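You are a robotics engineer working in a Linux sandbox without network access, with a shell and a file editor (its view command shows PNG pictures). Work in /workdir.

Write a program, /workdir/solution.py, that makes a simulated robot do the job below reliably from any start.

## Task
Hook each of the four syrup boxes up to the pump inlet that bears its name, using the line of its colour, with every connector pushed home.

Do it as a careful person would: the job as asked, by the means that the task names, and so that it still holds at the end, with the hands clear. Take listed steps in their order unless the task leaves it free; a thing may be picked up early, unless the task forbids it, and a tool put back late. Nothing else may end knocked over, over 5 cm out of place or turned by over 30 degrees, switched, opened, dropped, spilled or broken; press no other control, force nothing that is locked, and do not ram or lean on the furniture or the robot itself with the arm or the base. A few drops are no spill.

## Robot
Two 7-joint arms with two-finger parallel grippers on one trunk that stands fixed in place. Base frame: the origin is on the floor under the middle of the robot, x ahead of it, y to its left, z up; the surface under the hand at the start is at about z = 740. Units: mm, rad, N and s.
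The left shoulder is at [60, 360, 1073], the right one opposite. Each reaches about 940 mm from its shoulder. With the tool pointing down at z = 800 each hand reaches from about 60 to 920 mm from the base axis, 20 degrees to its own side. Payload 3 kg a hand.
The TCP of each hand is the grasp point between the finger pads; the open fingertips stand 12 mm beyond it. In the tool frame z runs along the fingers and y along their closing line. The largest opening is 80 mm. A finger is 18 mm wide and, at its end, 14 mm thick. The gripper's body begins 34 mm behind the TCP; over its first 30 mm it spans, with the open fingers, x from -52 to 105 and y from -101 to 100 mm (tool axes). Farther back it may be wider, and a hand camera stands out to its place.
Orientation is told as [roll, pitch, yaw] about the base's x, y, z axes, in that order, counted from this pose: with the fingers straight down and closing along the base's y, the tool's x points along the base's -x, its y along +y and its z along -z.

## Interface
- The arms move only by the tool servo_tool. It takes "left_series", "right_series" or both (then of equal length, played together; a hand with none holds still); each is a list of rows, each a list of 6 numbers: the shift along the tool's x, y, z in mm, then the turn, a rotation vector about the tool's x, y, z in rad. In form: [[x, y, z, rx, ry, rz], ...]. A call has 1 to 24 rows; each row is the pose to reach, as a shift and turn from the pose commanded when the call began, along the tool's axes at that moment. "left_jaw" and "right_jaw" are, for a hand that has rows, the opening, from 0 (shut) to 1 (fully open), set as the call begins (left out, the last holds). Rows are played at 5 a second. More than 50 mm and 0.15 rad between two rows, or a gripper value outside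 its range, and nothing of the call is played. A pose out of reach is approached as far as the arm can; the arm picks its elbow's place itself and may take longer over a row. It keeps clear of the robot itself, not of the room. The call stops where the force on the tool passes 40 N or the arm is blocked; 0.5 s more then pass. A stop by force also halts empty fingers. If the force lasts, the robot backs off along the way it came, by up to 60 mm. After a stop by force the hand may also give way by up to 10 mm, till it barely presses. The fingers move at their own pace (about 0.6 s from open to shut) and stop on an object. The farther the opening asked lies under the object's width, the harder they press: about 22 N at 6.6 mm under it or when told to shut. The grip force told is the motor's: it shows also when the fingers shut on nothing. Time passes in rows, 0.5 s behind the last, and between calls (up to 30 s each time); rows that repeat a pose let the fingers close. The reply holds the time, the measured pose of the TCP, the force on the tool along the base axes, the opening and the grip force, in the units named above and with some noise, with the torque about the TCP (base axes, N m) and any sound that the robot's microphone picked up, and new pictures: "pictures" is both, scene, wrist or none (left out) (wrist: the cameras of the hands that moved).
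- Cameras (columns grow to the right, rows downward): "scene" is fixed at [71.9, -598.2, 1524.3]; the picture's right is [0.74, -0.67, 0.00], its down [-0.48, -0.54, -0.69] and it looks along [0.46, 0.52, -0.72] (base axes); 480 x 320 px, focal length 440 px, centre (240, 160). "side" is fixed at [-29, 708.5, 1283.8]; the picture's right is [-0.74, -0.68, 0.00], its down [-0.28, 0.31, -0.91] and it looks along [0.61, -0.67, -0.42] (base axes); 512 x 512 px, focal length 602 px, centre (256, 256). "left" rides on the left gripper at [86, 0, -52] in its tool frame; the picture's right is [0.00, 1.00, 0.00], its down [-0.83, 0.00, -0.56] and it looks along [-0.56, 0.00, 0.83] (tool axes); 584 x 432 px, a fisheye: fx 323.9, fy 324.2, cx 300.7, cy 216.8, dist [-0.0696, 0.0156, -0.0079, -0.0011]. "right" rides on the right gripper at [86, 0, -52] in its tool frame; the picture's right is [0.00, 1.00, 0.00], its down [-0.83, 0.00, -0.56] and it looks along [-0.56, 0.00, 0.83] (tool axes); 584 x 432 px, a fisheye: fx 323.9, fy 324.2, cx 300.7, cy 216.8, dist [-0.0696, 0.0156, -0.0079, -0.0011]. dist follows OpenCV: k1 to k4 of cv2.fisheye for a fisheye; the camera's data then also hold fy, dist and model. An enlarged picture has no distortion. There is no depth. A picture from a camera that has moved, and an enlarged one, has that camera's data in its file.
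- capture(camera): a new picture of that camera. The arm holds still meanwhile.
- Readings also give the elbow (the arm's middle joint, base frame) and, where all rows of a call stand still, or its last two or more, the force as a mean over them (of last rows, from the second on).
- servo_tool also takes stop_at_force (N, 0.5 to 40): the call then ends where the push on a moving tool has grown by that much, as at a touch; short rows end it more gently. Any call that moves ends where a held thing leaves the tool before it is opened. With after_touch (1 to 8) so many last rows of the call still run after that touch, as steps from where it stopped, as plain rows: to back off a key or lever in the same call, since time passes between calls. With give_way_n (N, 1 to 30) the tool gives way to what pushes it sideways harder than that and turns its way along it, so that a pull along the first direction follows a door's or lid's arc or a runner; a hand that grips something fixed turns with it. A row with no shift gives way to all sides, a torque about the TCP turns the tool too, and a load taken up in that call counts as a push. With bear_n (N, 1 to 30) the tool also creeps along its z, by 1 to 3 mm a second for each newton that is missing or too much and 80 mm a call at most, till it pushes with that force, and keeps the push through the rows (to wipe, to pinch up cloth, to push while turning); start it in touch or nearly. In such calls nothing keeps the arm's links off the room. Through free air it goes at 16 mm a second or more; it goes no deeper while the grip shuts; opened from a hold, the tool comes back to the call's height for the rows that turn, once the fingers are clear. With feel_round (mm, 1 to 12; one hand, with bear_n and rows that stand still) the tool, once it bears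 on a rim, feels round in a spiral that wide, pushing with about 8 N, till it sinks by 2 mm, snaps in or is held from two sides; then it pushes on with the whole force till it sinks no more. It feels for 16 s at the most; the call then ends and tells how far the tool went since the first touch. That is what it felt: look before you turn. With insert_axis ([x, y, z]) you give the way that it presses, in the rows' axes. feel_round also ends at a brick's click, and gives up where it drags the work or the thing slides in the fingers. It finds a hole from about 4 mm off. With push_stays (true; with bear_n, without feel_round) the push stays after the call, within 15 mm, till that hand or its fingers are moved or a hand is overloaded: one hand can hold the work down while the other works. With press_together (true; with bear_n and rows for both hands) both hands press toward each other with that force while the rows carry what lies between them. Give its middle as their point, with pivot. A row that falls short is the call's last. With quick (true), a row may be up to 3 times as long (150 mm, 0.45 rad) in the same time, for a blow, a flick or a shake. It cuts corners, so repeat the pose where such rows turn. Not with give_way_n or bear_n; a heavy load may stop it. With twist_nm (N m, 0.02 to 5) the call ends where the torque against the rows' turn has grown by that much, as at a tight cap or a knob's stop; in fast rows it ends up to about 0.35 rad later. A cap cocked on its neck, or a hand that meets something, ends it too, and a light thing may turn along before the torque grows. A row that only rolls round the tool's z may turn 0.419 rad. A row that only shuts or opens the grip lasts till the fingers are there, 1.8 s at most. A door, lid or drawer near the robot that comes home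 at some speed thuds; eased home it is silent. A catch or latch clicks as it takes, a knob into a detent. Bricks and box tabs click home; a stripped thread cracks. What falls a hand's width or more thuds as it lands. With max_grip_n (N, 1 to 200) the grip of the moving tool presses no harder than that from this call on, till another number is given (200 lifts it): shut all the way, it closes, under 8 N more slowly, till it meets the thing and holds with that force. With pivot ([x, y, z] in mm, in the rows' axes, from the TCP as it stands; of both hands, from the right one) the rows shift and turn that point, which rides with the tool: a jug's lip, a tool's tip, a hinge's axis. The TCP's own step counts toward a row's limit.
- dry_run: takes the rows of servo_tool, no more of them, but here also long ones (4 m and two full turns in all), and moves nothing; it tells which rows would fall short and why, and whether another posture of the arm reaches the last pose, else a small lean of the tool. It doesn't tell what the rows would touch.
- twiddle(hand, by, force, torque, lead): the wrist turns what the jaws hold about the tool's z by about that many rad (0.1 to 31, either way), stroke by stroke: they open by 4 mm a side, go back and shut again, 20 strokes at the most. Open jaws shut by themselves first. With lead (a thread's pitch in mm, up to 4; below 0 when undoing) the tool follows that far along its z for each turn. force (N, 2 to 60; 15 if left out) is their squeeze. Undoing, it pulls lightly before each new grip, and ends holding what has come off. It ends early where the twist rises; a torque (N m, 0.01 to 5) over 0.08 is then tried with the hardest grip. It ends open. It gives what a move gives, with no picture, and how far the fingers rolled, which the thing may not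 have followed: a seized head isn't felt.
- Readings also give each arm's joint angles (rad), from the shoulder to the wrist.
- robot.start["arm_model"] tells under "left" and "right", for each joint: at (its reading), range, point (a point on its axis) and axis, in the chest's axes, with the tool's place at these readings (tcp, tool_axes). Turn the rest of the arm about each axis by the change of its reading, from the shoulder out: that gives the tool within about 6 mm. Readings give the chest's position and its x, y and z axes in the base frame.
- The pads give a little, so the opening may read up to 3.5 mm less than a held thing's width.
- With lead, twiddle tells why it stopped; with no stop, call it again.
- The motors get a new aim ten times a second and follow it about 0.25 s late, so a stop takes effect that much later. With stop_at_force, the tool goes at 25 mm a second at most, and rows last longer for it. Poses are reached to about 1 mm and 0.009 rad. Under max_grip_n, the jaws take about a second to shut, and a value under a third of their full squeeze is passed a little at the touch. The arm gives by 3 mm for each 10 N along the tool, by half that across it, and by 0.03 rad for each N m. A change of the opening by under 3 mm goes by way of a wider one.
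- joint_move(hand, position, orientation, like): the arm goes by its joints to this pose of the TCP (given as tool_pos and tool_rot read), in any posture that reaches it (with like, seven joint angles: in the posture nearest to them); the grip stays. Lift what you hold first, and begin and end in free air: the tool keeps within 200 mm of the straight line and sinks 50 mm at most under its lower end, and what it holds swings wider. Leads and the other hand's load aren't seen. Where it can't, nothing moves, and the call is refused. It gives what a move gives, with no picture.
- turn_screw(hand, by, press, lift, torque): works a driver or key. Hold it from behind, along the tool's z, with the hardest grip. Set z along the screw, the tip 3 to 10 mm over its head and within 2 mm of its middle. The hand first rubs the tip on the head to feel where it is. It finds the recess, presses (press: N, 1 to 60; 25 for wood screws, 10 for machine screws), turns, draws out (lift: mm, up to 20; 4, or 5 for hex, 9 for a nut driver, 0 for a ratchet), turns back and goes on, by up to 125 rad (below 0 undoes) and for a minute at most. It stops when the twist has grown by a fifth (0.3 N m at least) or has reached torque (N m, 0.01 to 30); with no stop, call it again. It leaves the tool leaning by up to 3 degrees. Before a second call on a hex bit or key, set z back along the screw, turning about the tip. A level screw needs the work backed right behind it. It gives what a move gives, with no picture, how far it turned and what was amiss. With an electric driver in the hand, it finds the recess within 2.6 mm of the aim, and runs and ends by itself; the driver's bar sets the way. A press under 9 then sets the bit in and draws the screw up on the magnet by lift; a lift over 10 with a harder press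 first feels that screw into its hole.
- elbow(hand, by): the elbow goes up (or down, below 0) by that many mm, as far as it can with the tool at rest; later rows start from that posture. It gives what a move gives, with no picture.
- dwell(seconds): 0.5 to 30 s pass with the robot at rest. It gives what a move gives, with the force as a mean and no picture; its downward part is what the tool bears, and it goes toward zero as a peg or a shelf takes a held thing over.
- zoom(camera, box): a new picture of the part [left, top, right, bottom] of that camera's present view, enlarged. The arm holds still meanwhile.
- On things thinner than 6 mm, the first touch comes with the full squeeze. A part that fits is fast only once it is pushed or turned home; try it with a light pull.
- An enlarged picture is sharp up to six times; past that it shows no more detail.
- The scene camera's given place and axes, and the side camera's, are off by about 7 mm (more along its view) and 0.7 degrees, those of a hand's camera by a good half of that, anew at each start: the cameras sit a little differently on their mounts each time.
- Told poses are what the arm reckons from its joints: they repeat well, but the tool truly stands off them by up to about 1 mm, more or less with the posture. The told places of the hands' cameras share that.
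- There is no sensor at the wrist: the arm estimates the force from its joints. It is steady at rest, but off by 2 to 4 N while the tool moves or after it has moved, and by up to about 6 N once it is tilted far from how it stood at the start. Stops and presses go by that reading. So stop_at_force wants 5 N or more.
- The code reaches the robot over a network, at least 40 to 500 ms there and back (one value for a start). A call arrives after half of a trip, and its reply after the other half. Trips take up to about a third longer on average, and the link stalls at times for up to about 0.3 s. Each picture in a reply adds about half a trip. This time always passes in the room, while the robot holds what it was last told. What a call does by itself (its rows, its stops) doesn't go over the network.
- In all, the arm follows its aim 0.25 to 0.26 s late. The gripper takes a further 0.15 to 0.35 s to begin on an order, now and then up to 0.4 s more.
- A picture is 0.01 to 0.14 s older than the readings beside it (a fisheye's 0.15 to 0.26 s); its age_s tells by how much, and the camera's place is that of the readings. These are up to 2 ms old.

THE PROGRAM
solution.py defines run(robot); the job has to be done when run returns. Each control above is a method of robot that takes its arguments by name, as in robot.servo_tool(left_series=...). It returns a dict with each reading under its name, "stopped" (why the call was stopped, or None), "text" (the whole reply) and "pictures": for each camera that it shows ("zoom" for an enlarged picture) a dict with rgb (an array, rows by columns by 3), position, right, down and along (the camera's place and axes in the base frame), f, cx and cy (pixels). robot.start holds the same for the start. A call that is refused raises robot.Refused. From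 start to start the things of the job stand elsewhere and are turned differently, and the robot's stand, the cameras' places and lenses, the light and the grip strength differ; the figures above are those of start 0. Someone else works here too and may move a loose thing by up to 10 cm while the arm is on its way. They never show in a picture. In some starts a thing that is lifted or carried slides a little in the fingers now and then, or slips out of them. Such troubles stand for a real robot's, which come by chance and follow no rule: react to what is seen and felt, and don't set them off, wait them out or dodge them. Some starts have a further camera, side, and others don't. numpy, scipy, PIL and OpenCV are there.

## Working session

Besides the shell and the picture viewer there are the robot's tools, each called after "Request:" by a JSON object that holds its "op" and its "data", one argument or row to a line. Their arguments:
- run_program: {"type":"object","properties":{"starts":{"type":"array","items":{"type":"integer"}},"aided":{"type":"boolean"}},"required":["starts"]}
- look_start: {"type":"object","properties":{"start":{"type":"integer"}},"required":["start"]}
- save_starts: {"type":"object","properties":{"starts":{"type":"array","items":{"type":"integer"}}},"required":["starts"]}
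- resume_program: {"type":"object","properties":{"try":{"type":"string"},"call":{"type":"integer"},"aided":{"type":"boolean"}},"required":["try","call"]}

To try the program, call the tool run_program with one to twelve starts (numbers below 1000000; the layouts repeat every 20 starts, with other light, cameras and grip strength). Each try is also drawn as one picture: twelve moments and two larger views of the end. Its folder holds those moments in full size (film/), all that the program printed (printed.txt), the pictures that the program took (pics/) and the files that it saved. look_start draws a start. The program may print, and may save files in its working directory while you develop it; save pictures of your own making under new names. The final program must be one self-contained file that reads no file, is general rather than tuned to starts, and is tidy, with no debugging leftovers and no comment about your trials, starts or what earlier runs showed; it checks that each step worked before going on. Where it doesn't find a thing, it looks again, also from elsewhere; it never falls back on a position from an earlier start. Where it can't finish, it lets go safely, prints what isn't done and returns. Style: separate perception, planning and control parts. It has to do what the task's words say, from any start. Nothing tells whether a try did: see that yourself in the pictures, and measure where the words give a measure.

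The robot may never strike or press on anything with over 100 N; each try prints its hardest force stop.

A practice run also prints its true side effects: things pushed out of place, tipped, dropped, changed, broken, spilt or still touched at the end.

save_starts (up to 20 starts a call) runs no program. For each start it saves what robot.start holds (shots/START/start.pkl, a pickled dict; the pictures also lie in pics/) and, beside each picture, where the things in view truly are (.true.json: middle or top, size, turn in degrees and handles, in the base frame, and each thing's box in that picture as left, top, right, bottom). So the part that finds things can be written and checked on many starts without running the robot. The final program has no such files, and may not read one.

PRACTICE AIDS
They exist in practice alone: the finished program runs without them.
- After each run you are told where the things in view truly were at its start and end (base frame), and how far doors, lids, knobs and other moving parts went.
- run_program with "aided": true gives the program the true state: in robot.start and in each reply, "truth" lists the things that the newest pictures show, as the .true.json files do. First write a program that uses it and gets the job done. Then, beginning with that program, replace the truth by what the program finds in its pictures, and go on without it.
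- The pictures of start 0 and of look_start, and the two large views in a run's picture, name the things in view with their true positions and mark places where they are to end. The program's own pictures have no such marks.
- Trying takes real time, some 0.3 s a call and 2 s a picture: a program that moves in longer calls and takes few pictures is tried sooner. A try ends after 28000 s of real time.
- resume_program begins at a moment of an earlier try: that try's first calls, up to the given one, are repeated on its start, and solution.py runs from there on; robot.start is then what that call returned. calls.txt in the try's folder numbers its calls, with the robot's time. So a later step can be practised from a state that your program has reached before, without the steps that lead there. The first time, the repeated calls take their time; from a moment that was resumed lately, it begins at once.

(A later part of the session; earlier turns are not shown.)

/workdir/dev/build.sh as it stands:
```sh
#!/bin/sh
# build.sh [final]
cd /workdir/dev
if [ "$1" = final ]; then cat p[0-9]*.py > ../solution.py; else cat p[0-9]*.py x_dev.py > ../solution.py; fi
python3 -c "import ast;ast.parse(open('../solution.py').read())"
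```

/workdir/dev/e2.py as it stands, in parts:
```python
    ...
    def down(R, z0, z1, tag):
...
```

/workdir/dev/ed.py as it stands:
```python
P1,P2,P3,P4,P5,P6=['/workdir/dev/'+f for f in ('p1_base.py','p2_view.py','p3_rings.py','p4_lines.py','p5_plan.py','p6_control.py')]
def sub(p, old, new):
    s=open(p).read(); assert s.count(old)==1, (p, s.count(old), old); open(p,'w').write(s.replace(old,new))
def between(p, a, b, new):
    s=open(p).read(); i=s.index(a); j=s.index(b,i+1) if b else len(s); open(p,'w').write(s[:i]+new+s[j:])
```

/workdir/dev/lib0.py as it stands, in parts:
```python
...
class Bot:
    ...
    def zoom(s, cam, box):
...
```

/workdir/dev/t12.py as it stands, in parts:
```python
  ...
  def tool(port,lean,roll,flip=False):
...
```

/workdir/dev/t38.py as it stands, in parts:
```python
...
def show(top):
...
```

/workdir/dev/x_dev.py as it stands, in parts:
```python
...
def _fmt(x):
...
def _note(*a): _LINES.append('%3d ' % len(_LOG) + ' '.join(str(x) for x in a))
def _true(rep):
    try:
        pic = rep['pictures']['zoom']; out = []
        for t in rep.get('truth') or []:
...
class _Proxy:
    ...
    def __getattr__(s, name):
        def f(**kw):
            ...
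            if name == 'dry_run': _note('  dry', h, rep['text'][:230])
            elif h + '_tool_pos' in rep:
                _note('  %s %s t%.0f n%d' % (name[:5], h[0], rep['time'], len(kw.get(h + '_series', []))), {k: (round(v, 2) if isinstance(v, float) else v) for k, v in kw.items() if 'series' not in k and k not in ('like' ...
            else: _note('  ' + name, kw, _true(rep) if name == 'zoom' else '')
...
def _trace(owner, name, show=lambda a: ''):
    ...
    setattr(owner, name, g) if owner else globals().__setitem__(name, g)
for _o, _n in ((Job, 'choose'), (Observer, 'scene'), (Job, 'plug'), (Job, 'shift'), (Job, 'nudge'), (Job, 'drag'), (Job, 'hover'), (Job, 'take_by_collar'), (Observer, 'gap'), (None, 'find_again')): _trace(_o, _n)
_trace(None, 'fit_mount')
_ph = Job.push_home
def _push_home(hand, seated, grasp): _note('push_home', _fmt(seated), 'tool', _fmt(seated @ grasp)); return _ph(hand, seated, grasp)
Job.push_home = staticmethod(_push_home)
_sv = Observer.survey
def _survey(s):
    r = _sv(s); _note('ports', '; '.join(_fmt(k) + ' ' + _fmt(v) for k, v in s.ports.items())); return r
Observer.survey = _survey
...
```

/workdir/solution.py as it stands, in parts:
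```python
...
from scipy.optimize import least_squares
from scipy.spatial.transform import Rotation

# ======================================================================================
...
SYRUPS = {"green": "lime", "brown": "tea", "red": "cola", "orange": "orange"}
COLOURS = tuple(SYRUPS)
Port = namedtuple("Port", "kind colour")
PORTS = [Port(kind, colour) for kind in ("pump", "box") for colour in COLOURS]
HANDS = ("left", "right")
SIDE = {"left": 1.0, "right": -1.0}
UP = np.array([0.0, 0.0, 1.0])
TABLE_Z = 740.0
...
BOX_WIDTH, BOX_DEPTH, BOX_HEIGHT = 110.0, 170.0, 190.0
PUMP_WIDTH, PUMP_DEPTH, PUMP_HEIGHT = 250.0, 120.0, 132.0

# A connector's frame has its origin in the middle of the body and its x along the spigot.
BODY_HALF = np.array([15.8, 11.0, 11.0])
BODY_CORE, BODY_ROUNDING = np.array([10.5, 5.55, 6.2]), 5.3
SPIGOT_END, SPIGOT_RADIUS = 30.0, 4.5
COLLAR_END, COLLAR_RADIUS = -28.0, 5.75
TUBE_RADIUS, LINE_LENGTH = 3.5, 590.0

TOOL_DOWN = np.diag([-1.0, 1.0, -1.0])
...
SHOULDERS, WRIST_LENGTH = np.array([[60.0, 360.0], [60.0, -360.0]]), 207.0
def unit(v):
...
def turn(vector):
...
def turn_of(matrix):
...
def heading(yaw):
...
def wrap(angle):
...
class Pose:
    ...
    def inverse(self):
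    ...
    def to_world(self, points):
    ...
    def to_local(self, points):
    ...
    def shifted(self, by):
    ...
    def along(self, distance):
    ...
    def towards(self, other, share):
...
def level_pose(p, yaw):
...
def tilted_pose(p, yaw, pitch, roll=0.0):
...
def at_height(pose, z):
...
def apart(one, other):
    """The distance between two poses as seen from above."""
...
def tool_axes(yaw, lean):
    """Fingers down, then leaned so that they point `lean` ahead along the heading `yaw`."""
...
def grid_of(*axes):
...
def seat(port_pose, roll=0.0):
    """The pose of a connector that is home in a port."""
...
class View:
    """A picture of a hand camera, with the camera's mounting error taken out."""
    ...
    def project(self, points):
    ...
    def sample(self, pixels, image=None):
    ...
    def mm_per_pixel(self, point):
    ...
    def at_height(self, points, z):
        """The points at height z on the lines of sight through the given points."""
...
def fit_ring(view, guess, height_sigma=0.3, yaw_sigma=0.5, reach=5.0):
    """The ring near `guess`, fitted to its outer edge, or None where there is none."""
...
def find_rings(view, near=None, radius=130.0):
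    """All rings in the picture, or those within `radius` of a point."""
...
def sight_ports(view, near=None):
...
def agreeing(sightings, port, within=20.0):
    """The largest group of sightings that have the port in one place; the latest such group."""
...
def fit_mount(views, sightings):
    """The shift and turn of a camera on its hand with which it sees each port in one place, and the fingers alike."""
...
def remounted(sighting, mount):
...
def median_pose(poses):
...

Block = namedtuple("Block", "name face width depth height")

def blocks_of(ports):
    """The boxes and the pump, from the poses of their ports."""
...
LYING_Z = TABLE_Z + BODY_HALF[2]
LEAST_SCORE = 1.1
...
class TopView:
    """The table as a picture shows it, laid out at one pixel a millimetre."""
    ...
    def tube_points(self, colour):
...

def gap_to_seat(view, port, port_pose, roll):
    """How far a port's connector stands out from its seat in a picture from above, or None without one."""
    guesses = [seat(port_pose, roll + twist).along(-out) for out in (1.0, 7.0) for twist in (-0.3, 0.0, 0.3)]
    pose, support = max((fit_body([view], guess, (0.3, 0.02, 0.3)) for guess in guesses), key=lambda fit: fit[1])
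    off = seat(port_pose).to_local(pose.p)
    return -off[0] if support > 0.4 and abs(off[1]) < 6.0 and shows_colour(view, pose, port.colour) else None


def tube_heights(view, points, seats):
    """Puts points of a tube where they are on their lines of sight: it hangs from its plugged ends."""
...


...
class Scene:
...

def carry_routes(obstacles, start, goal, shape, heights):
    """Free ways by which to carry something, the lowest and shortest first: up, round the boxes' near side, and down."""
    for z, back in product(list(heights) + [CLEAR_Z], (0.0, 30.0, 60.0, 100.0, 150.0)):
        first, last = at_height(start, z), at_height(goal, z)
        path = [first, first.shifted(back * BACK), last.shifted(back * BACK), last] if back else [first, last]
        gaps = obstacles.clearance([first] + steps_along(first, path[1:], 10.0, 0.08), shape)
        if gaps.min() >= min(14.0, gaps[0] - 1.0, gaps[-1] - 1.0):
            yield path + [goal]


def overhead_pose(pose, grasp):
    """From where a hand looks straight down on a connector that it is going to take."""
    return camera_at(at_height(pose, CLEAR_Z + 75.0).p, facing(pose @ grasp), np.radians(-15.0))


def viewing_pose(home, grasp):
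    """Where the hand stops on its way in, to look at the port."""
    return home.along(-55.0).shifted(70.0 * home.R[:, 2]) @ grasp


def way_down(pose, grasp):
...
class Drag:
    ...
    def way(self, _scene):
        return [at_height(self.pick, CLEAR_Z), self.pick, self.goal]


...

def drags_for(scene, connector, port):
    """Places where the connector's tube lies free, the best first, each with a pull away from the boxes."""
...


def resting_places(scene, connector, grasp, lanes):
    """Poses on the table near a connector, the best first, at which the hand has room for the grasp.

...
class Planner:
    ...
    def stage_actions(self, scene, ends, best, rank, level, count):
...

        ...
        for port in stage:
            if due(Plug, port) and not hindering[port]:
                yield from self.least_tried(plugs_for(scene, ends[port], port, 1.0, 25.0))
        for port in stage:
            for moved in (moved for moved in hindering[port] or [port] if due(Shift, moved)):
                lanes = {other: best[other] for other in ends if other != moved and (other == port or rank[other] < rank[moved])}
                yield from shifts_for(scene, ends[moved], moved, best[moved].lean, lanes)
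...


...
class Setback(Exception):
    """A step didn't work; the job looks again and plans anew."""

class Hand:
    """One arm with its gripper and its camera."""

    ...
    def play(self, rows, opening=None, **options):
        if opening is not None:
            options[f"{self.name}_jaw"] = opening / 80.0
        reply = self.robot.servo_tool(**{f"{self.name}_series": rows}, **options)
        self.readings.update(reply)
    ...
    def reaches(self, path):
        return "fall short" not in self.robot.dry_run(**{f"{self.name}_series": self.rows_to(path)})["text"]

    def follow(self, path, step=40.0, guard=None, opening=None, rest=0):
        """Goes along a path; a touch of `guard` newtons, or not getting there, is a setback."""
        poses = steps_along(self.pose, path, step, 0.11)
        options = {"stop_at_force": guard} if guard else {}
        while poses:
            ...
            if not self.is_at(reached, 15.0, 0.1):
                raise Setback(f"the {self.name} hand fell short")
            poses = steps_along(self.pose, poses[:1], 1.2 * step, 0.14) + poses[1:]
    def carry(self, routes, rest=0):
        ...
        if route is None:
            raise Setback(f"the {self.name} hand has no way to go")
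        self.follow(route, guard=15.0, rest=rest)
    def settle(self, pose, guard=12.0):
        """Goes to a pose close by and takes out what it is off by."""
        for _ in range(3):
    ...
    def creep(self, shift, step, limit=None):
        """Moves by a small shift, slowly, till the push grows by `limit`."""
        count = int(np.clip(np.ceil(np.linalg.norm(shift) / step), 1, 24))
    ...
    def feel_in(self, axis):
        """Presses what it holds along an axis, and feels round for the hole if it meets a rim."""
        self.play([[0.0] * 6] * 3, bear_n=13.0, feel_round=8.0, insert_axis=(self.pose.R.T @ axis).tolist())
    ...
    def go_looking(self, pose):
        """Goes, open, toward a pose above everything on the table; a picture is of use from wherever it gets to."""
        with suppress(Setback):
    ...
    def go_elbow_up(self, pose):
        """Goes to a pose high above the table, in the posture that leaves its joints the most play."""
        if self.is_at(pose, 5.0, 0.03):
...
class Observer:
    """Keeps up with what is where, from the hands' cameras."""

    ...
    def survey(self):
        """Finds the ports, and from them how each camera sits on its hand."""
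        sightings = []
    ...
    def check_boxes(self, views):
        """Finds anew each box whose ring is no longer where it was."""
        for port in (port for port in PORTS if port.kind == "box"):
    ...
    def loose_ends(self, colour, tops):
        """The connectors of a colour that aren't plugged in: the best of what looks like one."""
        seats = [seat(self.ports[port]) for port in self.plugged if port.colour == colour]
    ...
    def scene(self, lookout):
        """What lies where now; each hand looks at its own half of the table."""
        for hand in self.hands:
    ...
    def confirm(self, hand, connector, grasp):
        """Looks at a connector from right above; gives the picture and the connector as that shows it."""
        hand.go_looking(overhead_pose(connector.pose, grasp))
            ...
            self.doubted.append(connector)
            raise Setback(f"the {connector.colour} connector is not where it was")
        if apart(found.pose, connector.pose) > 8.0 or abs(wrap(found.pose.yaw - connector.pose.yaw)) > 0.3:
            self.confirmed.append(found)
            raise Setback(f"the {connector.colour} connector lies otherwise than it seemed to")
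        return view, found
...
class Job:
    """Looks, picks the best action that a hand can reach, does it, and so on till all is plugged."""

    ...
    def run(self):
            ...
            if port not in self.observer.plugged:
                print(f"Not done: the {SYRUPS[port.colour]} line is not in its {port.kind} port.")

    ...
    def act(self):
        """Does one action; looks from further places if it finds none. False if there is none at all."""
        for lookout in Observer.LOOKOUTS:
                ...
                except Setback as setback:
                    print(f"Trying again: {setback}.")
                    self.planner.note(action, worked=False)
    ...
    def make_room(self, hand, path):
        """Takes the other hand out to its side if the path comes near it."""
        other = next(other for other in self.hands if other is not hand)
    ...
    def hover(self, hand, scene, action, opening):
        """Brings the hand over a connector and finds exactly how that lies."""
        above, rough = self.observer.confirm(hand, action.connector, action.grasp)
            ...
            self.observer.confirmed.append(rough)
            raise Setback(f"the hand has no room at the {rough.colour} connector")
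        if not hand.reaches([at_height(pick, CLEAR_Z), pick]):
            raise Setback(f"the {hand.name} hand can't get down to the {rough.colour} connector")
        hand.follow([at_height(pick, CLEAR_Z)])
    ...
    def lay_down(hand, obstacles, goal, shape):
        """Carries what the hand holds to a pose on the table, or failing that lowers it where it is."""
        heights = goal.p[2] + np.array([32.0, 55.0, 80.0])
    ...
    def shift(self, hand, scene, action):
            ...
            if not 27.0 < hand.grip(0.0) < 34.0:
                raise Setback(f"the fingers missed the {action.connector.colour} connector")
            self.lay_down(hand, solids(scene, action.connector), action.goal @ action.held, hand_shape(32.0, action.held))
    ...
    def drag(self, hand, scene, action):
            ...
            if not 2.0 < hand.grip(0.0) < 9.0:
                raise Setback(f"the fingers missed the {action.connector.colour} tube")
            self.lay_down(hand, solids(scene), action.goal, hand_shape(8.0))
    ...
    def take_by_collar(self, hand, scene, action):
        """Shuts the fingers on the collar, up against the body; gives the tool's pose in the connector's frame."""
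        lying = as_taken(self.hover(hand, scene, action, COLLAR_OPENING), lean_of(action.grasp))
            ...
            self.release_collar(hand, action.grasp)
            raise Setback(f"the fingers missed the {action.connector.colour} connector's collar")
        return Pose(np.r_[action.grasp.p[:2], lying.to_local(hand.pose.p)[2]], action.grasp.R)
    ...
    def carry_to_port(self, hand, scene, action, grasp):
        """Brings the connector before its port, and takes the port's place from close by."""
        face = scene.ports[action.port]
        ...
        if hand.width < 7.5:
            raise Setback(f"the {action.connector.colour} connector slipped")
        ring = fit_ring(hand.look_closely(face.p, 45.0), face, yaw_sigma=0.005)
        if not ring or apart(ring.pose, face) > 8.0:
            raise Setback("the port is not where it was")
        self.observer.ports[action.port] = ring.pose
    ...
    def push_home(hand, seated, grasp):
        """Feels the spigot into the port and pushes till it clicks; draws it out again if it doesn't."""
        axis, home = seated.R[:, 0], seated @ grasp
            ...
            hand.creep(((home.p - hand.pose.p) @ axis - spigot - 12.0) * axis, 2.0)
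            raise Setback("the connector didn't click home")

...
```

```bash
cd /workdir/dev && cp p6_control.py /tmp/p6_old.py && cat > /tmp/edit3.py <<'EOF'
import sys; sys.path.insert(0, '/workdir/dev')
from ed import *
sub(P1, 'SPIGOT_END, SPIGOT_RADIUS = 30.0, 4.5\n', 'SPIGOT_END, SPIGOT_RADIUS = 30.0, 4.5\nSPIGOT_LENGTH = SPIGOT_END - BODY_HALF[0]\n')
sub(P1, 'PUMP_WIDTH, PUMP_DEPTH, PUMP_HEIGHT = 250.0, 120.0, 132.0\n', 'PUMP_WIDTH, PUMP_DEPTH, PUMP_HEIGHT = 250.0, 120.0, 132.0\nTABLE_BEFORE_PUMP, TABLE_BESIDE_PUMP = 335.0, 585.0\n')
sub(P1, 'from scipy.spatial.transform import Rotation\n', 'from scipy.sparse.csgraph import dijkstra\nfrom scipy.spatial.distance import cdist\nfrom scipy.spatial.transform import Rotation\n')
sub(P3, '''Block = namedtuple(''', '''def crossing_point(sightings):
    """The point that is nearest to all the lines of sight."""
    eyes = np.array([s.view.camera.p for s in sightings])
    rays = unit(np.array([s.pose.p for s in sightings]) - eyes)
    across = np.eye(3) - rays[:, :, None] * rays[:, None, :]
    return np.linalg.solve(across.sum(0), np.einsum("nij,nj->i", across, eyes))


def propped_boxes(groups):
    """The boxes whose ports are higher than the pump's: they stand on a tube."""
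    heights = {port: crossing_point(group)[2] for port, group in groups.items() if len(group) > 1}
    level = np.median(list(heights.values()))
    return [port for port, height in heights.items() if port.kind == "box" and height > level + 2.3]


Block = namedtuple(''')
between(P4, 'def gap_to_seat(', 'def tube_heights(', '''def gap_to_seat(view, port, port_pose, roll):
    """How far a port's connector stands out from its seat in a picture from above, or None where that doesn't show."""
    guesses = [seat(port_pose, roll + twist).along(-out) for out in (1.0, 7.0) for twist in (-0.3, 0.0, 0.3)]
    pose, support = max((fit_body([view], guess, (0.3, 0.02, 0.3)) for guess in guesses), key=lambda fit: fit[1])
    off = seat(port_pose).to_local(pose.p)
    return -off[0] if support > 0.4 and abs(off[1]) < 6.0 and shows_colour(view, pose, port.colour) else None


''')
# ---- planning
between(P5, 'def carry_routes(', 'def overhead_pose(', '''def carry_routes(obstacles, start, goal, shape, heights):
    """Free ways by which to carry something, the lowest and shortest first: up, round the boxes' near side, and down."""
    for z in list(heights) + [CLEAR_Z - 70.0, CLEAR_Z - 35.0, CLEAR_Z]:
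        first, last = at_height(start, z), at_height(goal, z)
        detours = [[]] + [[pose.shifted(back * BACK) for pose in poses] for back in (30.0, 60.0, 100.0, 150.0)
                          for poses in ([first.towards(last, 0.5)], [first, last])]
        for detour in detours:
            gaps = obstacles.clearance([first] + steps_along(first, detour + [last], 10.0, 0.08), shape)
            if gaps.min() >= min(14.0, gaps[0] - 1.0, gaps[-1] - 1.0):
                yield [first] + detour + [last, goal]


def ways_up(tool, z, shoulder):
    """Ways up for an empty hand: straight, or for a cramped arm with the tool tipped or away from the shoulder."""
    outward = unit(np.r_[tool.p[:2] - shoulder, 0.0])
    for away, tip in product((0.0, 60.0), (0.0, 0.3, 0.55, -0.35, 0.8)):
        yield [Pose(at_height(tool, z).p + away * outward, turn(tip * np.cross(outward, UP)) @ tool.R)]


''')
sub(P5, '''        return [at_height(self.pick, CLEAR_Z), self.pick, self.goal]
''', '''        return [overhead_pose(self.connector.pose, self.grasp), at_height(self.pick, CLEAR_Z), self.pick, self.goal]

    @property
    def grasp(self):
        return self.connector.pose.inverse() @ self.pick
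''')
between(P5, 'def drags_for(', 'def resting_places(', '''def along_tube(tube, start):
    """Some of a tube's points, and how far each is from `start` along the tube."""
    points = np.vstack([start, tube[::12]])
    steps = cdist(points[:, :2], points[:, :2])
    return points[1:], dijkstra(np.where(steps < 20.0, steps, 0.0), indices=0)[1:]


def drags_for(scene, connector, port):
    """Places where the connector's tube lies free, the best first, each with a pull away from the boxes."""
    hard, soft = solids(scene), other_tubes(scene, connector)
    shape, tube = hand_shape(TUBE_OPENING), scene.tubes[connector.colour]
    ranked = []
    for point, distance in zip(*along_tube(tube, connector.pose.along(COLLAR_END - 8.0).p)):
        near = tube[np.linalg.norm(tube - point, axis=1) < 16.0, :2]
        if len(near) < 100 or not 15.0 < distance < 220.0 or point[2] > LYING_Z:
            continue
        spread, ways = np.linalg.eigh(np.cov(near.T))
        way = ways[:, 1] * np.sign(ways[0, 1] + 1e-9)
        pick = Pose(np.r_[near.mean(0), TABLE_Z + 13.5], tool_axes(np.arctan2(way[1], way[0]), 0.0))
        pull = 90.0 * unit(unit((pick.p - connector.pose.p) * [1, 1, 0]) + 1.2 * BACK)
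        goal = Pose(np.r_[np.clip((pick.p + pull)[:2], *scene.area), pick.p[2] + 3.0], pick.R)
        room = hard.clearance([pick, goal], shape).min()
        if spread[1] > 6.0 * spread[0] and room >= 6.0 and apart(pick, goal) > 30.0:
            crowded = np.maximum(6.0 - soft.clearance([pick], shape)[0], 0)
            cost = distance + 4.0 * max(20.0 - room, 0) + 40.0 * crowded + 3.0 * cramp([pick, goal]).max()
            ranked.append((cost, Drag(port, connector, pick, goal)))
    return [drag for _, drag in sorted(ranked, key=lambda entry: entry[0])[:18:6]]


''')
sub(P5, '''            if due(Plug, port) and not hindering[port]:
                yield from self.least_tried(plugs_for(scene, ends[port], port, 1.0, 25.0))
''', '''            if due(Plug, port) and not hindering[port]:
                yield from self.least_tried(plugs_for(scene, ends[port], port, 1.0, 25.0))
                if self.moves[port] >= 2:
                    yield from self.least_tried(plugs_for(scene, ends[port], port, -np.inf, 25.0))
''')
EOF
python3 /tmp/edit3.py && cat > p6_control.py <<'EOF'


# ======================================================================================
# Control
# ======================================================================================

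MOST_ACTIONS = 45
MOST_GAP = 2.5
ASTRIDE_OPENING = 15.0


class Setback(Exception):
    """A step didn't work; the job looks again and plans anew."""


class Link:
    """The robot, with its latest readings and all that it has heard."""

    def __init__(self, robot):
        self.robot, self.readings, self.sounds = robot, dict(robot.start), []

    def note(self, reply):
        self.readings.update(reply)
        self.sounds.append(reply.get("heard") or "")
        return reply

    def listen(self):
        """Gives a function that tells whether a sound has been heard from now on."""
        first = len(self.sounds)
        return lambda sound: any(sound in heard for heard in self.sounds[first:])


class Hand:
    """One arm with its gripper and its camera."""

    ELBOW_UP = [0.0, -0.55, 0.0, 2.4, 0.0, 1.35, 0.0]

    def __init__(self, link, name):
        self.link, self.robot, self.name = link, link.robot, name
        self.first_picture, self.first_pose = self.robot.start["pictures"][name], self.pose
        self.mount, self.white = np.zeros(6), None

    def reading(self, what):
        return np.array(self.link.readings[f"{self.name}_{what}"], float)

    @property
    def pose(self):
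        return Pose(self.reading("tool_pos"), Rotation.from_euler("xyz", self.reading("tool_rot")).as_matrix() @ TOOL_DOWN)

    @property
    def width(self):
        return float(self.reading("grip_width"))

    def is_at(self, pose, distance, angle):
        off = pose.inverse() @ self.pose
        return np.linalg.norm(off.p) < distance and np.linalg.norm(turn_of(off.R)) < angle

    def rows_to(self, poses):
        base = self.pose.inverse()
        return [np.r_[step.p, turn_of(step.R)].tolist() for step in (base @ pose for pose in poses)]

    def play(self, rows, opening=None, **options):
        if opening is not None:
            options[f"{self.name}_jaw"] = opening / 80.0
        return self.link.note(self.robot.servo_tool(**{f"{self.name}_series": rows}, **options))

    def reaches(self, path):
        return "fall short" not in self.robot.dry_run(**{f"{self.name}_series": self.rows_to(path)})["text"]

    def follow(self, path, step=40.0, guard=None, opening=None, rest=0):
        """Goes along a path; a touch of `guard` newtons, or not getting there, is a setback."""
        poses = steps_along(self.pose, path, step, 0.11)
        options = {"stop_at_force": guard} if guard else {}
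        while poses:
            rows, reached, poses = self.rows_to(poses[:20]), poses[:20][-1], poses[20:]
            reply = self.play(rows + ([] if poses else rows[-1:] * rest), opening, **options)
            if reply["stopped"]:
                raise Setback(f"the {self.name} hand was held up on its way")
            if not self.is_at(reached, 15.0, 0.1):
                raise Setback(f"the {self.name} hand fell short")
            poses = steps_along(self.pose, poses[:1], 1.2 * step, 0.14) + poses[1:]

    def go_by(self, routes, rest=0):
        """Goes with care by the first of the routes that is in its reach."""
        route = next((route for route in routes if self.reaches(route)), None)
        if route is None:
            raise Setback(f"the {self.name} hand has no way to go")
        self.follow(route, guard=12.0, rest=rest)

    def settle(self, pose, guard=12.0):
        """Goes to a pose close by and takes out what it is off by."""
        for _ in range(3):
            self.follow([pose], step=8.0, guard=guard)
            if self.is_at(pose, 0.8, 0.01):
                break

    def creep(self, shift, step, limit=None):
        """Moves by a small shift, slowly, till the push grows by `limit`."""
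        count = int(np.clip(np.ceil(np.linalg.norm(shift) / step), 1, 24))
        rows = [np.r_[self.pose.R.T @ shift * (k + 1) / count, 0, 0, 0].tolist() for k in range(count)]
        self.play(rows, **({"stop_at_force": limit} if limit else {}))

    def feel_in(self, axis):
        """Presses what it holds along an axis, and feels round for the hole if it meets a rim."""
        self.play([[0.0] * 6] * 3, bear_n=13.0, feel_round=8.0, insert_axis=(self.pose.R.T @ axis).tolist())

    def grip(self, opening):
        self.play([[0.0] * 6] * 3, opening)
        return self.width

    def rise(self, z=CLEAR_Z):
        """Goes up by whatever way the arm can; where a tube holds it back, it gives way to the pull."""
        for attempt in range(4):
            if self.pose.p[2] < z - 15.0:
                pull = self.reading("contact_force") * [1, 1, 0]
                give = 40.0 * unit(pull) if attempt and np.linalg.norm(pull) > 3.5 else 0.0
                with suppress(Setback):
                    self.go_by(ways_up(self.pose.shifted(give), z, SHOULDERS[HANDS.index(self.name)]))

    def view_of(self, picture):
        return View(picture, self.pose, self.mount, self.white, self.width)

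    def look(self):
        return self.view_of(self.robot.capture(camera=self.name)["pictures"][self.name])

    def look_closely(self, point, radius):
        lens = View(self.first_picture, self.first_pose, self.mount)
        spot = self.first_pose.to_world(self.pose.to_local(point))
        size = np.array(lens.rgb.shape[1::-1])
        half = np.clip(radius / lens.mm_per_pixel(spot), 45.0, 140.0)
        centre = np.clip(lens.project(spot), half, size - half)
        box = [int(edge) for edge in np.r_[centre - half, centre + half]]
        return self.view_of(self.robot.zoom(camera=self.name, box=box)["pictures"]["zoom"])

    def go_looking(self, pose):
        """Goes, open, toward a pose above everything on the table; a picture is of use from wherever it gets to."""
        with suppress(Setback):
            self.follow([pose], guard=12.0 if self.pose.p[2] < CLEAR_Z - 45.0 else None, opening=80.0, rest=3)

    def go_elbow_up(self, pose):
        """Goes to a pose high above the table, in the posture that leaves its joints the most play."""
        if self.is_at(pose, 5.0, 0.03):
            return
        self.rise(CLEAR_Z + 60.0)
        if self.pose.p[2] > CLEAR_Z - 45.0:
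            turned = Rotation.from_matrix(pose.R @ TOOL_DOWN).as_euler("xyz")
            with suppress(self.robot.Refused):
                self.link.note(self.robot.joint_move(hand=self.name, position=pose.p.tolist(),
                                                     orientation=turned.tolist(), like=self.ELBOW_UP))
        self.go_looking(pose)


class Observer:
    """Keeps up with what is where, from the hands' cameras."""

    SURVEY = [((330, 290, 1190), 0, -8), ((300, 400, 1030), -45, 12), ((270, 150, 1000), 0, 22), ((300, 0, 1030), 45, 12)]
    FURTHER = [((330, 480, 1020), 10, 18), ((250, 330, 1010), 0, 22), ((400, 280, 1030), 35, 12), ((380, 20, 1020), 0, 15)]
    LOOKOUTS = [(-275, 300, 1190), (-130, 200, 1190), (-200, 430, 1190), (-40, 320, 1170)]

    def __init__(self, hands):
        self.hands = hands
        self.ports, self.plugged, self.propped, self.area = {}, {}, [], None
        self.corrections, self.doubted = [], []

    def tour(self, hand, stops):
        views = []
        for place, yaw, lean in stops:
            side = SIDE[hand.name]
            hand.go_looking(camera_at(np.multiply(place, [1, side, 1]), side * np.radians(yaw), np.radians(lean)))
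            view = hand.look()
            if hand.white is None:
                table = view.project(grid_of(np.arange(350.0, 470, 5), np.arange(-250.0, 250, 5) + view.camera.p[1], TABLE_Z))
                hand.white = view.white = np.median(view.sample(table).reshape(-1, 3), 0)
            views.append(view)
        self.stand_by(hand)
        return views, [sighting for view in views for sighting in sight_ports(view)]

    @staticmethod
    def stand_by(hand):
        hand.go_elbow_up(camera_at([400.0, 380.0 * SIDE[hand.name], 1190.0], 0.0, 0.0))

    def survey(self):
        """Finds the ports, and from them how each camera sits on its hand."""
        sightings = []
        for hand in self.hands:
            self.stand_by(hand)
        for hand in self.hands:
            hand.mount = np.zeros(6)
            views, seen = self.tour(hand, self.SURVEY)
            hand.mount = fit_mount(views, seen)
            sightings += [remounted(sighting, hand.mount) for sighting in seen]
        for stop, hand in product(self.FURTHER, self.hands):
            if min(len(agreeing(sightings, port)) for port in PORTS) < 2:
                sightings += self.tour(hand, [stop])[1]
        groups = {port: agreeing(sightings, port) for port in PORTS}
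        self.ports = {port: median_pose([s.pose for s in group]) for port, group in groups.items() if group}
        self.propped = propped_boxes(groups)

    @property
    def pump(self):
        return blocks_of(self.ports)[-1].face.p

    def park(self, hand, lookout=LOOKOUTS[0]):
        place = np.multiply(lookout, [1, SIDE[hand.name], 1]) + self.pump * [1, 1, 0]
        hand.go_elbow_up(camera_at(place, 0.0, np.radians(-8.0)))

    def nearest_hand(self, point):
        return self.hands[int(point[1] < self.pump[1])]

    def check_boxes(self, views):
        """Finds anew each box whose ring is no longer where it was."""
        for port in (port for port in PORTS if port.kind == "box"):
            hand = self.nearest_hand(self.ports[port].p)
            ring = fit_ring(views[hand], self.ports[port])
            if not (ring and ring.support > 0.4 and apart(ring.pose, self.ports[port]) < 5.0):
                self.find_box(hand, port)
                self.park(hand)

    def find_box(self, hand, port):
        old = self.ports[port]
        for swing in np.radians([0.0, 25.0, -25.0]):
            yaw = 0.5 * old.yaw + swing
            hand.go_looking(camera_at(at_height(old, 1020.0).p - 280.0 * heading(yaw), yaw, np.radians(14.0)))
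            view = hand.look()
            rings = [fit_ring(view, old)] + find_rings(view, old.p)
            rings = [ring for ring in rings if ring and ring.support > 0.5 and ring.port(hand.white) == port]
            if rings:
                found = max(rings, key=lambda ring: ring.support).pose
                self.ports[port] = old if port in self.plugged and apart(found, old) < 3.0 else found
                break

    def corrected(self, guess):
        """What closer looks have made of a connector that seems to lie so."""
        for seemed, found in self.corrections:
            if seemed.colour == guess.colour and apart(seemed.pose, guess.pose) < 6.0:
                guess = found
        return guess

    def forget(self, connector):
        self.corrections = [(seemed, found) for seemed, found in self.corrections
                            if seemed.colour != connector.colour or apart(seemed.pose, connector.pose) > 40.0]

    def loose_ends(self, colour, tops):
        """The connectors of a colour that aren't plugged in: the best of what looks like one."""
        seats = [seat(self.ports[port]) for port in self.plugged if port.colour == colour]
        found = []
        for hand, top in tops.items():
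            for score, guess in top.connectors(colour):
                seated = any(np.linalg.norm(top.view.at_height(pose.p, LYING_Z) - guess.pose.p) < 22.0 for pose in seats)
                if (guess.pose.p[1] - self.pump[1]) * SIDE[hand.name] > -10.0 and not seated:
                    known = self.corrected(guess)
                    doubts = sum(c.colour == colour and apart(c.pose, known.pose) < 12.0 for c in self.doubted)
                    found.append((score + 0.5 * (known is not guess) - 0.5 * doubts, known))
        ends = []
        for score, guess in sorted(found, key=lambda entry: -entry[0]):
            if score > LEAST_SCORE and len(ends) < 2 - len(seats) and all(apart(end.pose, guess.pose) > 20.0 for end in ends):
                ends.append(guess)
        return ends

    def tube(self, colour, tops):
        seats = [seat(self.ports[port]) for port in self.plugged if port.colour == colour]
        parts = []
        for hand, top in tops.items():
            points = top.tube_points(colour)
            parts.append(tube_heights(top.view, points[(points[:, 1] - self.pump[1]) * SIDE[hand.name] > -10.0], seats))
        return np.vstack(parts)

    def scene(self, lookout):
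        """What lies where now; each hand looks at its own half of the table."""
        for hand in self.hands:
            self.park(hand, lookout)
        views = {hand: hand.look() for hand in self.hands}
        self.check_boxes(views)
        xs, outward = self.pump[0] + np.arange(-TABLE_BEFORE_PUMP, 100.0), np.arange(-70.0, TABLE_BESIDE_PUMP)
        tops = {hand: TopView(view, xs, np.sort(self.pump[1] + SIDE[hand.name] * outward), blocks_of(self.ports))
                for hand, view in views.items()}
        loose = [end for colour in COLOURS for end in self.loose_ends(colour, tops)]
        if self.area is None:
            places = np.array([c.pose.p[:2] for c in loose] + [pose.p[:2] for pose in self.ports.values()])
            self.area = np.array([places.min(0) - [0.0, 60.0], places.max(0) + [0.0, 60.0]])
        return Scene(dict(self.ports), set(self.plugged), loose, {colour: self.tube(colour, tops) for colour in COLOURS}, self.area)

    def confirm(self, hand, connector, grasp):
        """Looks at a connector from right above; gives the picture and the connector as that shows it."""
        hand.go_looking(overhead_pose(connector.pose, grasp))
        view = hand.look_closely(connector.pose.p, 75.0)
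        found = find_again(view, connector, blocks_of(self.ports))
        if not found:
            self.forget(connector)
            self.doubted.append(connector)
            raise Setback(f"the {connector.colour} connector is not where it was")
        self.corrections.append((connector, found))
        if apart(found.pose, connector.pose) > 8.0 or abs(wrap(found.pose.yaw - connector.pose.yaw)) > 0.3:
            raise Setback(f"the {connector.colour} connector lies otherwise than it seemed to")
        return view, found

    def gap(self, hand, port):
        """How far a port's connector is seen to stand out from its seat, or None where the port is empty."""
        face, roll = self.ports[port], self.plugged[port].roll
        there = False
        for aside in (0.0, 70.0):
            place = at_height(face.along(-25.0), 1110.0).shifted(aside * np.sign(self.pump[1] - face.p[1]) * face.R[:, 1]).p
            hand.go_elbow_up(camera_at(place, 0.5 * face.yaw, np.radians(-8.0)))
            view = hand.look_closely(seat(face).p, 50.0)
            gap = gap_to_seat(view, port, face, roll)
            if gap is not None:
                return gap
            there |= shows_colour(view, seat(face), port.colour)
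        return 0.0 if there else None


class Job:
    """Looks, picks the best action that a hand can reach, does it, and so on till all is plugged."""

    def __init__(self, robot):
        self.link = Link(robot)
        self.hands = [Hand(self.link, name) for name in HANDS]
        self.observer, self.planner = Observer(self.hands), Planner()
        self.pressed = Counter()

    def run(self):
        self.observer.survey()
        if len(self.observer.ports) == len(PORTS):
            self.work()
        for hand in self.hands:
            self.observer.stand_by(hand)
        for port in PORTS:
            if port not in self.observer.plugged:
                print(f"Not done: the {SYRUPS[port.colour]} line is not in its {port.kind} port.")

    def work(self):
        """Acts till nothing is left to do; looks over the plugs then, and whenever one is heard to come out."""
        for _ in range(MOST_ACTIONS):
            heard = self.link.listen()
            acted = len(self.observer.plugged) < len(PORTS) and self.act()
            if (heard("pop") or not acted) and self.all_seated() and not acted:
                return

    def act(self):
        """Does one action; looks from further places if it finds none. False if there is none at all."""
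        for lookout in Observer.LOOKOUTS:
            scene = self.observer.scene(lookout)
            hand, action = self.choose(scene)
            if action:
                try:
                    {Plug: self.plug, Shift: self.shift, Drag: self.drag, Nudge: self.nudge}[type(action)](hand, scene, action)
                    self.planner.note(action, worked=True)
                except Setback as setback:
                    print(f"Trying again: {setback}.")
                    self.planner.note(action, worked=False)
                hand.rise()
                self.observer.park(hand)
                return True
        return False

    def choose(self, scene):
        for action in self.planner.actions(scene):
            path = action.way(scene)
            first = self.observer.nearest_hand(path[0].p)
            for hand in sorted(self.hands, key=lambda hand: hand is not first):
                self.make_room(hand, path)
                if hand.reaches(path + [at_height(path[-1], CLEAR_Z - 70.0)]):
                    return hand, action
        return None, None

    def make_room(self, hand, path):
        """Takes the other hand out to its side if the path comes near it."""
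        other = next(other for other in self.hands if other is not hand)
        side = SIDE[other.name]
        if min(side * (other.pose.p[1] - pose.p[1]) for pose in path) < 300.0:
            other.go_elbow_up(camera_at([330.0, 620.0 * side, 1190.0], 0.0, 0.0))

    def hover(self, hand, scene, action, opening):
        """Brings the hand over a connector and finds exactly how that lies."""
        above, rough = self.observer.confirm(hand, action.connector, action.grasp)
        pick = rough.pose @ action.grasp
        if solids(scene, action.connector).clearance([pick], hand_shape(opening))[0] < 0.0:
            raise Setback(f"the hand has no room at the {rough.colour} connector")
        if not hand.reaches([at_height(pick, CLEAR_Z), pick]):
            raise Setback(f"the {hand.name} hand can't get down to the {rough.colour} connector")
        hand.follow([at_height(pick, CLEAR_Z)])
        hand.follow([pick.shifted(80.0 * UP)], guard=15.0, rest=3)
        self.observer.forget(rough)
        return exact_pose(above, hand.look_closely(rough.pose.p, 42.0), rough.pose)

    @staticmethod
    def lay_down(hand, obstacles, goal, shape):
        """Carries what the hand holds to a pose on the table, or failing that lowers it where it is."""
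        heights = goal.p[2] + np.array([32.0, 55.0, 80.0])
        heights = np.unique(np.maximum(heights, min(hand.pose.p[2], heights[-1])))
        try:
            hand.go_by(carry_routes(obstacles, hand.pose, goal.shifted(10.0 * UP), shape, heights))
        finally:
            if hand.width > 3.0:
                hand.creep((goal.p[2] + 0.5 - hand.pose.p[2]) * UP, 1.5, 7.0)

    def shift(self, hand, scene, action):
        lying = self.hover(hand, scene, action, PINCH_OPENING)
        pick = tilted_pose(lying.p, lying.yaw, np.clip(lying.pitch, -0.2, 0.2)) @ action.grasp
        hand.follow([pick.shifted(20.0 * UP)], guard=12.0, opening=PINCH_OPENING)
        hand.settle(pick.shifted(9.0 * UP))
        hand.creep(-9.0 * UP, 1.5, 7.0)
        try:
            if not 27.0 < hand.grip(0.0) < 34.0:
                raise Setback(f"the fingers missed the {action.connector.colour} connector")
            self.lay_down(hand, solids(scene, action.connector), action.goal @ action.held, hand_shape(32.0, action.held))
        finally:
            hand.grip(PINCH_OPENING)

    def drag(self, hand, scene, action):
        self.observer.forget(self.observer.confirm(hand, action.connector, action.grasp)[1])
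        hand.follow([at_height(action.pick, CLEAR_Z)], opening=TUBE_OPENING)
        hand.follow([action.pick.shifted(30.0 * UP)], guard=15.0)
        hand.settle(action.pick.shifted(12.0 * UP))
        hand.creep(-12.0 * UP, 1.5, 7.0)
        try:
            if not 2.0 < hand.grip(0.0) < 7.0:
                raise Setback(f"the fingers missed the {action.connector.colour} tube")
            self.lay_down(hand, solids(scene), action.goal, hand_shape(8.0))
        finally:
            hand.grip(TUBE_OPENING)

    def nudge(self, hand, scene, action):
        above, start, end, _ = action.way(scene)
        hand.follow([above], opening=0.0)
        hand.follow([start], guard=15.0)
        hand.creep(end.p - start.p + 4.0 * unit(end.p - start.p), 2.0, 34.0)
        hand.follow([start])
        hand.rise()
        self.observer.find_box(hand, action.box)

    def plug(self, hand, scene, action):
        grasp = self.take_by_collar(hand, scene, action)
        try:
            self.carry_to_port(hand, scene, action, grasp)
            self.push_home(hand, action.port, action.roll, grasp)
            self.observer.plugged[action.port] = action
        except Setback:
            if hand.width > 3.0:
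                goals = resting_places(scene, action.connector, grasp, {}) or [action.connector.pose]
                with suppress(Setback):
                    self.lay_down(hand, solids(scene, action.connector), goals[0] @ grasp, hand_shape(12.0, grasp))
            raise
        finally:
            self.release_collar(hand, grasp)

    def take_by_collar(self, hand, scene, action):
        """Shuts the fingers on the collar, up against the body; gives the tool's pose in the connector's frame."""
        lying = as_taken(self.hover(hand, scene, action, COLLAR_OPENING), lean_of(action.grasp))
        behind = above_table(lying.along(-5.0) @ action.grasp, hand_shape(COLLAR_OPENING))
        hand.follow([behind.shifted(30.0 * UP)], guard=12.0, opening=COLLAR_OPENING)
        hand.settle(behind.shifted(22.0 * UP))
        hand.settle(behind, guard=8.0)
        hand.grip(ASTRIDE_OPENING)
        hand.creep(8.0 * heading(lying.yaw), 1.5, 8.0)
        if not 7.5 < hand.grip(0.0) < 11.5:
            self.release_collar(hand, action.grasp)
            raise Setback(f"the fingers missed the {action.connector.colour} connector's collar")
        return Pose(np.r_[action.grasp.p[:2], lying.to_local(hand.pose.p)[2]], action.grasp.R)

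    @staticmethod
    def release_collar(hand, grasp):
        hand.grip(COLLAR_OPENING)
        held = hand.pose @ grasp.inverse()
        with suppress(Setback):
            hand.follow([held.along(-3.0) @ grasp, held.along(-5.0).shifted(30.0 * held.R[:, 2]) @ grasp], step=8.0, guard=15.0)

    def carry_to_port(self, hand, scene, action, grasp):
        """Brings the connector before its port, and takes the port's place from close by."""
        face = scene.ports[action.port]
        view_from = viewing_pose(seat(face, action.roll), grasp)
        obstacles, shape = solids(scene, action.connector), hand_shape(12.0, grasp)
        hand.go_by(carry_routes(obstacles, hand.pose, view_from, shape, view_from.p[2:]), rest=3)
        if hand.width < 7.5:
            raise Setback(f"the {action.connector.colour} connector slipped")
        ring = fit_ring(hand.look_closely(face.p, 45.0), face, yaw_sigma=0.005)
        if not ring or apart(ring.pose, face) > 10.0:
            raise Setback("the port is not where it was")
        self.observer.ports[action.port] = ring.pose.along(np.clip(ring.pose.to_local(face.p)[0], -3.0, 3.0) / 2)

    def push_home(self, hand, port, roll, grasp):
        """Feels the spigot into the port and pushes till it clicks; draws it out again if it doesn't."""
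        seated, heard = seat(self.observer.ports[port], roll), self.link.listen()
        axis = seated.R[:, 0]

        def missing():
            return ((seated @ grasp).p - hand.pose.p) @ axis

        hand.follow([seated.along(-SPIGOT_LENGTH - 12.0) @ grasp], guard=12.0)
        hand.settle(seated.along(-SPIGOT_LENGTH - 5.0) @ grasp)
        hand.feel_in(axis)
        for limit in (14.0, 18.0):
            if not heard("snap") and missing() < SPIGOT_LENGTH - 2.0:
                hand.creep((max(missing(), 0.0) + 3.5) * axis, 0.6, limit)
        if heard("snap") or missing() < SPIGOT_LENGTH / 2:
            self.press(hand, port, roll, grasp, 13.0 if heard("snap") else 22.0)
        if not heard("snap"):
            hand.grip(0.0)
            hand.creep((missing() - SPIGOT_LENGTH - 12.0) * axis, 2.0)
            raise Setback("the connector didn't click home")

    def press(self, hand, port, roll, grasp, force):
        """Presses a connector flush, with the fingers loosely astride its collar; notes how deep the port's face is."""
        face = self.observer.ports[port]
        home = seat(face, roll) @ grasp
        missing = (home.p - hand.pose.p) @ face.R[:, 0]
        hand.grip(ASTRIDE_OPENING)
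        with suppress(Setback):
            hand.follow([home.shifted(-(missing + 1.5) * face.R[:, 0])], step=2.0, guard=8.0)
        hand.creep((max(missing, 0.0) + 7.0) * face.R[:, 0], 0.6, force)
        self.observer.ports[port] = face.along((hand.pose.p - home.p) @ face.R[:, 0])

    def all_seated(self):
        """Looks at each plugged port from above; False if one was empty or had to be pressed home again."""
        seated = True
        for hand in self.hands:
            self.observer.park(hand)
        for hand in self.hands:
            ports = [port for port in self.observer.plugged if self.observer.nearest_hand(self.observer.ports[port].p) is hand]
            for port in sorted(ports, key=lambda port: self.observer.ports[port].p[1]):
                self.make_room(hand, [self.observer.ports[port]])
                seated &= self.check_seated(hand, port)
            self.observer.park(hand)
        return seated

    def check_seated(self, hand, port):
        gap = self.observer.gap(hand, port)
        if gap is None:
            print(f"Trying again: the {port.colour} connector has come out of its {port.kind} port.")
            del self.observer.plugged[port]
            return False
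        if gap > MOST_GAP and self.pressed[port] < 2:
            self.pressed[port] += 1
            self.press_again(hand, self.observer.plugged[port], gap)
            return False
        return True

    def press_again(self, hand, plug, gap):
        seated = seat(self.observer.ports[plug.port], plug.roll)
        behind = seated.along(-gap - 5.0) @ plug.grasp
        above = behind.shifted(30.0 * seated.R[:, 2])
        with suppress(Setback):
            hand.go_by([at_height(above, z), above] for z in (CLEAR_Z, CLEAR_Z - 35.0))
            hand.grip(COLLAR_OPENING)
            hand.settle(behind, guard=8.0)
            self.press(hand, plug.port, plug.roll, plug.grasp, 16.0)
            self.release_collar(hand, plug.grasp)
        hand.rise()


def run(robot):
    Job(robot).run()
EOF
python3 - <<'EOF'
import sys; sys.path.insert(0, '/workdir/dev')
from ed import *
X='/workdir/dev/x_dev.py'
between(X, '_ph = Job.push_home', '_sv = Observer.survey', '''_ph = Job.push_home
def _push_home(s, hand, port, roll, grasp):
    seated = seat(s.observer.ports[port], roll); _note('push_home', _fmt(seated), 'tool', _fmt(seated @ grasp)); return _ph(s, hand, port, roll, grasp)
Job.push_home = _push_home
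''')
sub(X, "for k, v in s.ports.items())); return r", "for k, v in s.ports.items())); _note('propped', s.propped); return r")
sub(X, "_trace(None, 'fit_mount')", "_trace(None, 'fit_mount'); _trace(Job, 'press_again')")
sub(X, "(Observer, 'gap'), (None, 'find_again')): _trace(_o, _n)", "(None, 'find_again')): _trace(_o, _n)\n_trace(Observer, 'gap', lambda a: _fmt(a[2]))")
EOF
cat > x17.py <<'EOF'


def _exp(robot):
    job = Job(robot); ob = job.observer; L, R = job.hands
    def boxes():
        rep = robot.capture(camera='left'); print([(t['name'][:4], t['centre'], t['yaw'], t.get('tilt')) for t in rep['truth'] if 'lime' in t['name']])
    ob.survey(); print(ob.propped)
    box = Port('box', 'green')
    scene = ob.scene(Observer.LOOKOUTS[0]); boxes()
    for d in (15.0, 15.0):
        scene.ports = dict(ob.ports)
        act = Nudge(box, None, box, d); path = act.way(scene)
        for hand in job.hands:
            job.make_room(hand, path)
            if hand.reaches(path):
                try: job.nudge(hand, scene, act)
                except Setback as e: print(e)
                hand.rise(); ob.park(hand); break
        for hand in job.hands: ob.park(hand)
        boxes()
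    for hand, p, r, q in ((L, [483, 4, 954], [0, -31, 0], [1.38, 0.49, -0.57, 1.81, 2.85, -0.57, -2.02]), (L, [388, 285, 1000], [0, -20, -9], [0.67, -0.29, -0.31, 2.52, 2.85, -0.57, -2.73])):
        job.make_room(hand, [level_pose(p, 0)])
        try:
            job.link.note(robot.joint_move(hand=hand.name, position=[p[0] - 30, p[1], 1060], orientation=np.radians([0, -60, r[2]]).tolist(), like=q))
            print(hand.reading('joint angles'))
            hand.follow([Pose(np.array(p, float) - [30, 0, 40], tool_axes(np.radians(r[2]), np.radians(-r[1])))], guard=12.0)
        except (Setback, robot.Refused) as e: print(e)
        print(hand.reading('joint angles'))
        ob.park(hand); print(hand.pose.p, hand.reading('joint angles'))
_run = _exp
EOF
./build.sh && cat x17.py >> ../solution.py
```

```text
(no output)
```

Request:
{"op": "run_program", "data": {
  "starts": [17],
  "aided": true
}}

```text
start 17: the program ran to its end; ended at 147 s after 71 calls; force stops 0; side effects: none; picture: runs/016_start17/film.png
truly, at the start (base frame, mm): orange syrup line middle [268.0, 107.0, 744.0]; orange connector middle [253.0, 402.0, 751.0], turned 3.0 degrees; orange connector middle [280.0, -188.0, 751.0], turned -177.0 degrees; red syrup line middle [338.0, -19.0, 744.0]; red connector middle [330.0, 276.0, 751.0], turned 1.0 degrees; red connector middle [342.0, -314.0, 751.0], turned -179.0 degrees; brown syrup line middle [376.0, 62.0, 744.0]; brown connector middle [366.0, 357.0, 751.0], turned 2.0 degrees; brown connector middle [382.0, -233.0, 751.0], turned -178.0 degrees; green syrup line middle [485.0, 143.0, 744.0]; green connector middle [483.0, 435.0, 751.0], turned -9.0 degrees; green connector middle [487.0, -151.0, 751.0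], turned 180.0 degrees; cola syrup box middle [610.0, 475.0, 835.0], turned -76.0 degrees; lime syrup box middle [584.0, 293.0, 837.0], turned -102.0 degrees; orange syrup box middle [604.0, -126.0, 835.0], turned -89.0 degrees; tea syrup box middle [555.0, -275.0, 835.0], turned -91.0 degrees
truly, at the end (base frame, mm): orange syrup line middle [268.0, 107.0, 744.0]; orange connector middle [253.0, 402.0, 751.0], turned 3.0 degrees; orange connector middle [280.0, -188.0, 751.0], turned -177.0 degrees; red syrup line middle [338.0, -19.0, 744.0]; red connector middle [330.0, 276.0, 751.0], turned 1.0 degrees; red connector middle [342.0, -314.0, 751.0], turned -179.0 degrees; brown syrup line middle [376.0, 62.0, 744.0]; brown connector middle [366.0, 357.0, 751.0], turned 2.0 degrees; brown connector middle [382.0, -233.0, 751.0], turned -178.0 degrees; green syrup line middle [485.0, 143.0, 744.0]; green connector middle [483.0, 435.0, 751.0], turned -9.0 degrees; green connector middle [487.0, -151.0, 751.0], turned 180.0 degrees; lime syrup box middle [584.0, 293.0, 837.0], turned -102.0 degrees; cola syrup box middle [610.0, 475.0, 835.0], turned -76.0 degrees; carousel deck middle [395.0, -806.0, 758.0], turned -78.0 degrees
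[Port(kind='box', colour='green')]
[('lime', [584.0, 293.0, 837.0], -102.0, 2)]
the left hand fell short
[('lime', [584.0, 293.0, 837.0], -102.0, 2)]
the left hand fell short
[('lime', [584.0, 293.0, 837.0], -102.0, 2)]
[ 2.2  0.6 -1.2  2.1  2.2 -0.5 -1.1]
[ 1.4  0.5 -0.4  2.   2.6 -0.5 -1.7]
[ 336.7  382.9 1127.3] [-0.1 -0.8 -0.   2.6 -0.   1.5 -0.1]
[ 0.2 -1.   0.5  3.   2.6 -0.1 -2.1]
[ 0.8 -0.3 -0.4  2.7  2.7 -0.5 -2.5]
[ 337.2  383.  1126.5] [-0.1 -0.8 -0.   2.6 -0.   1.5 -0.1]
```

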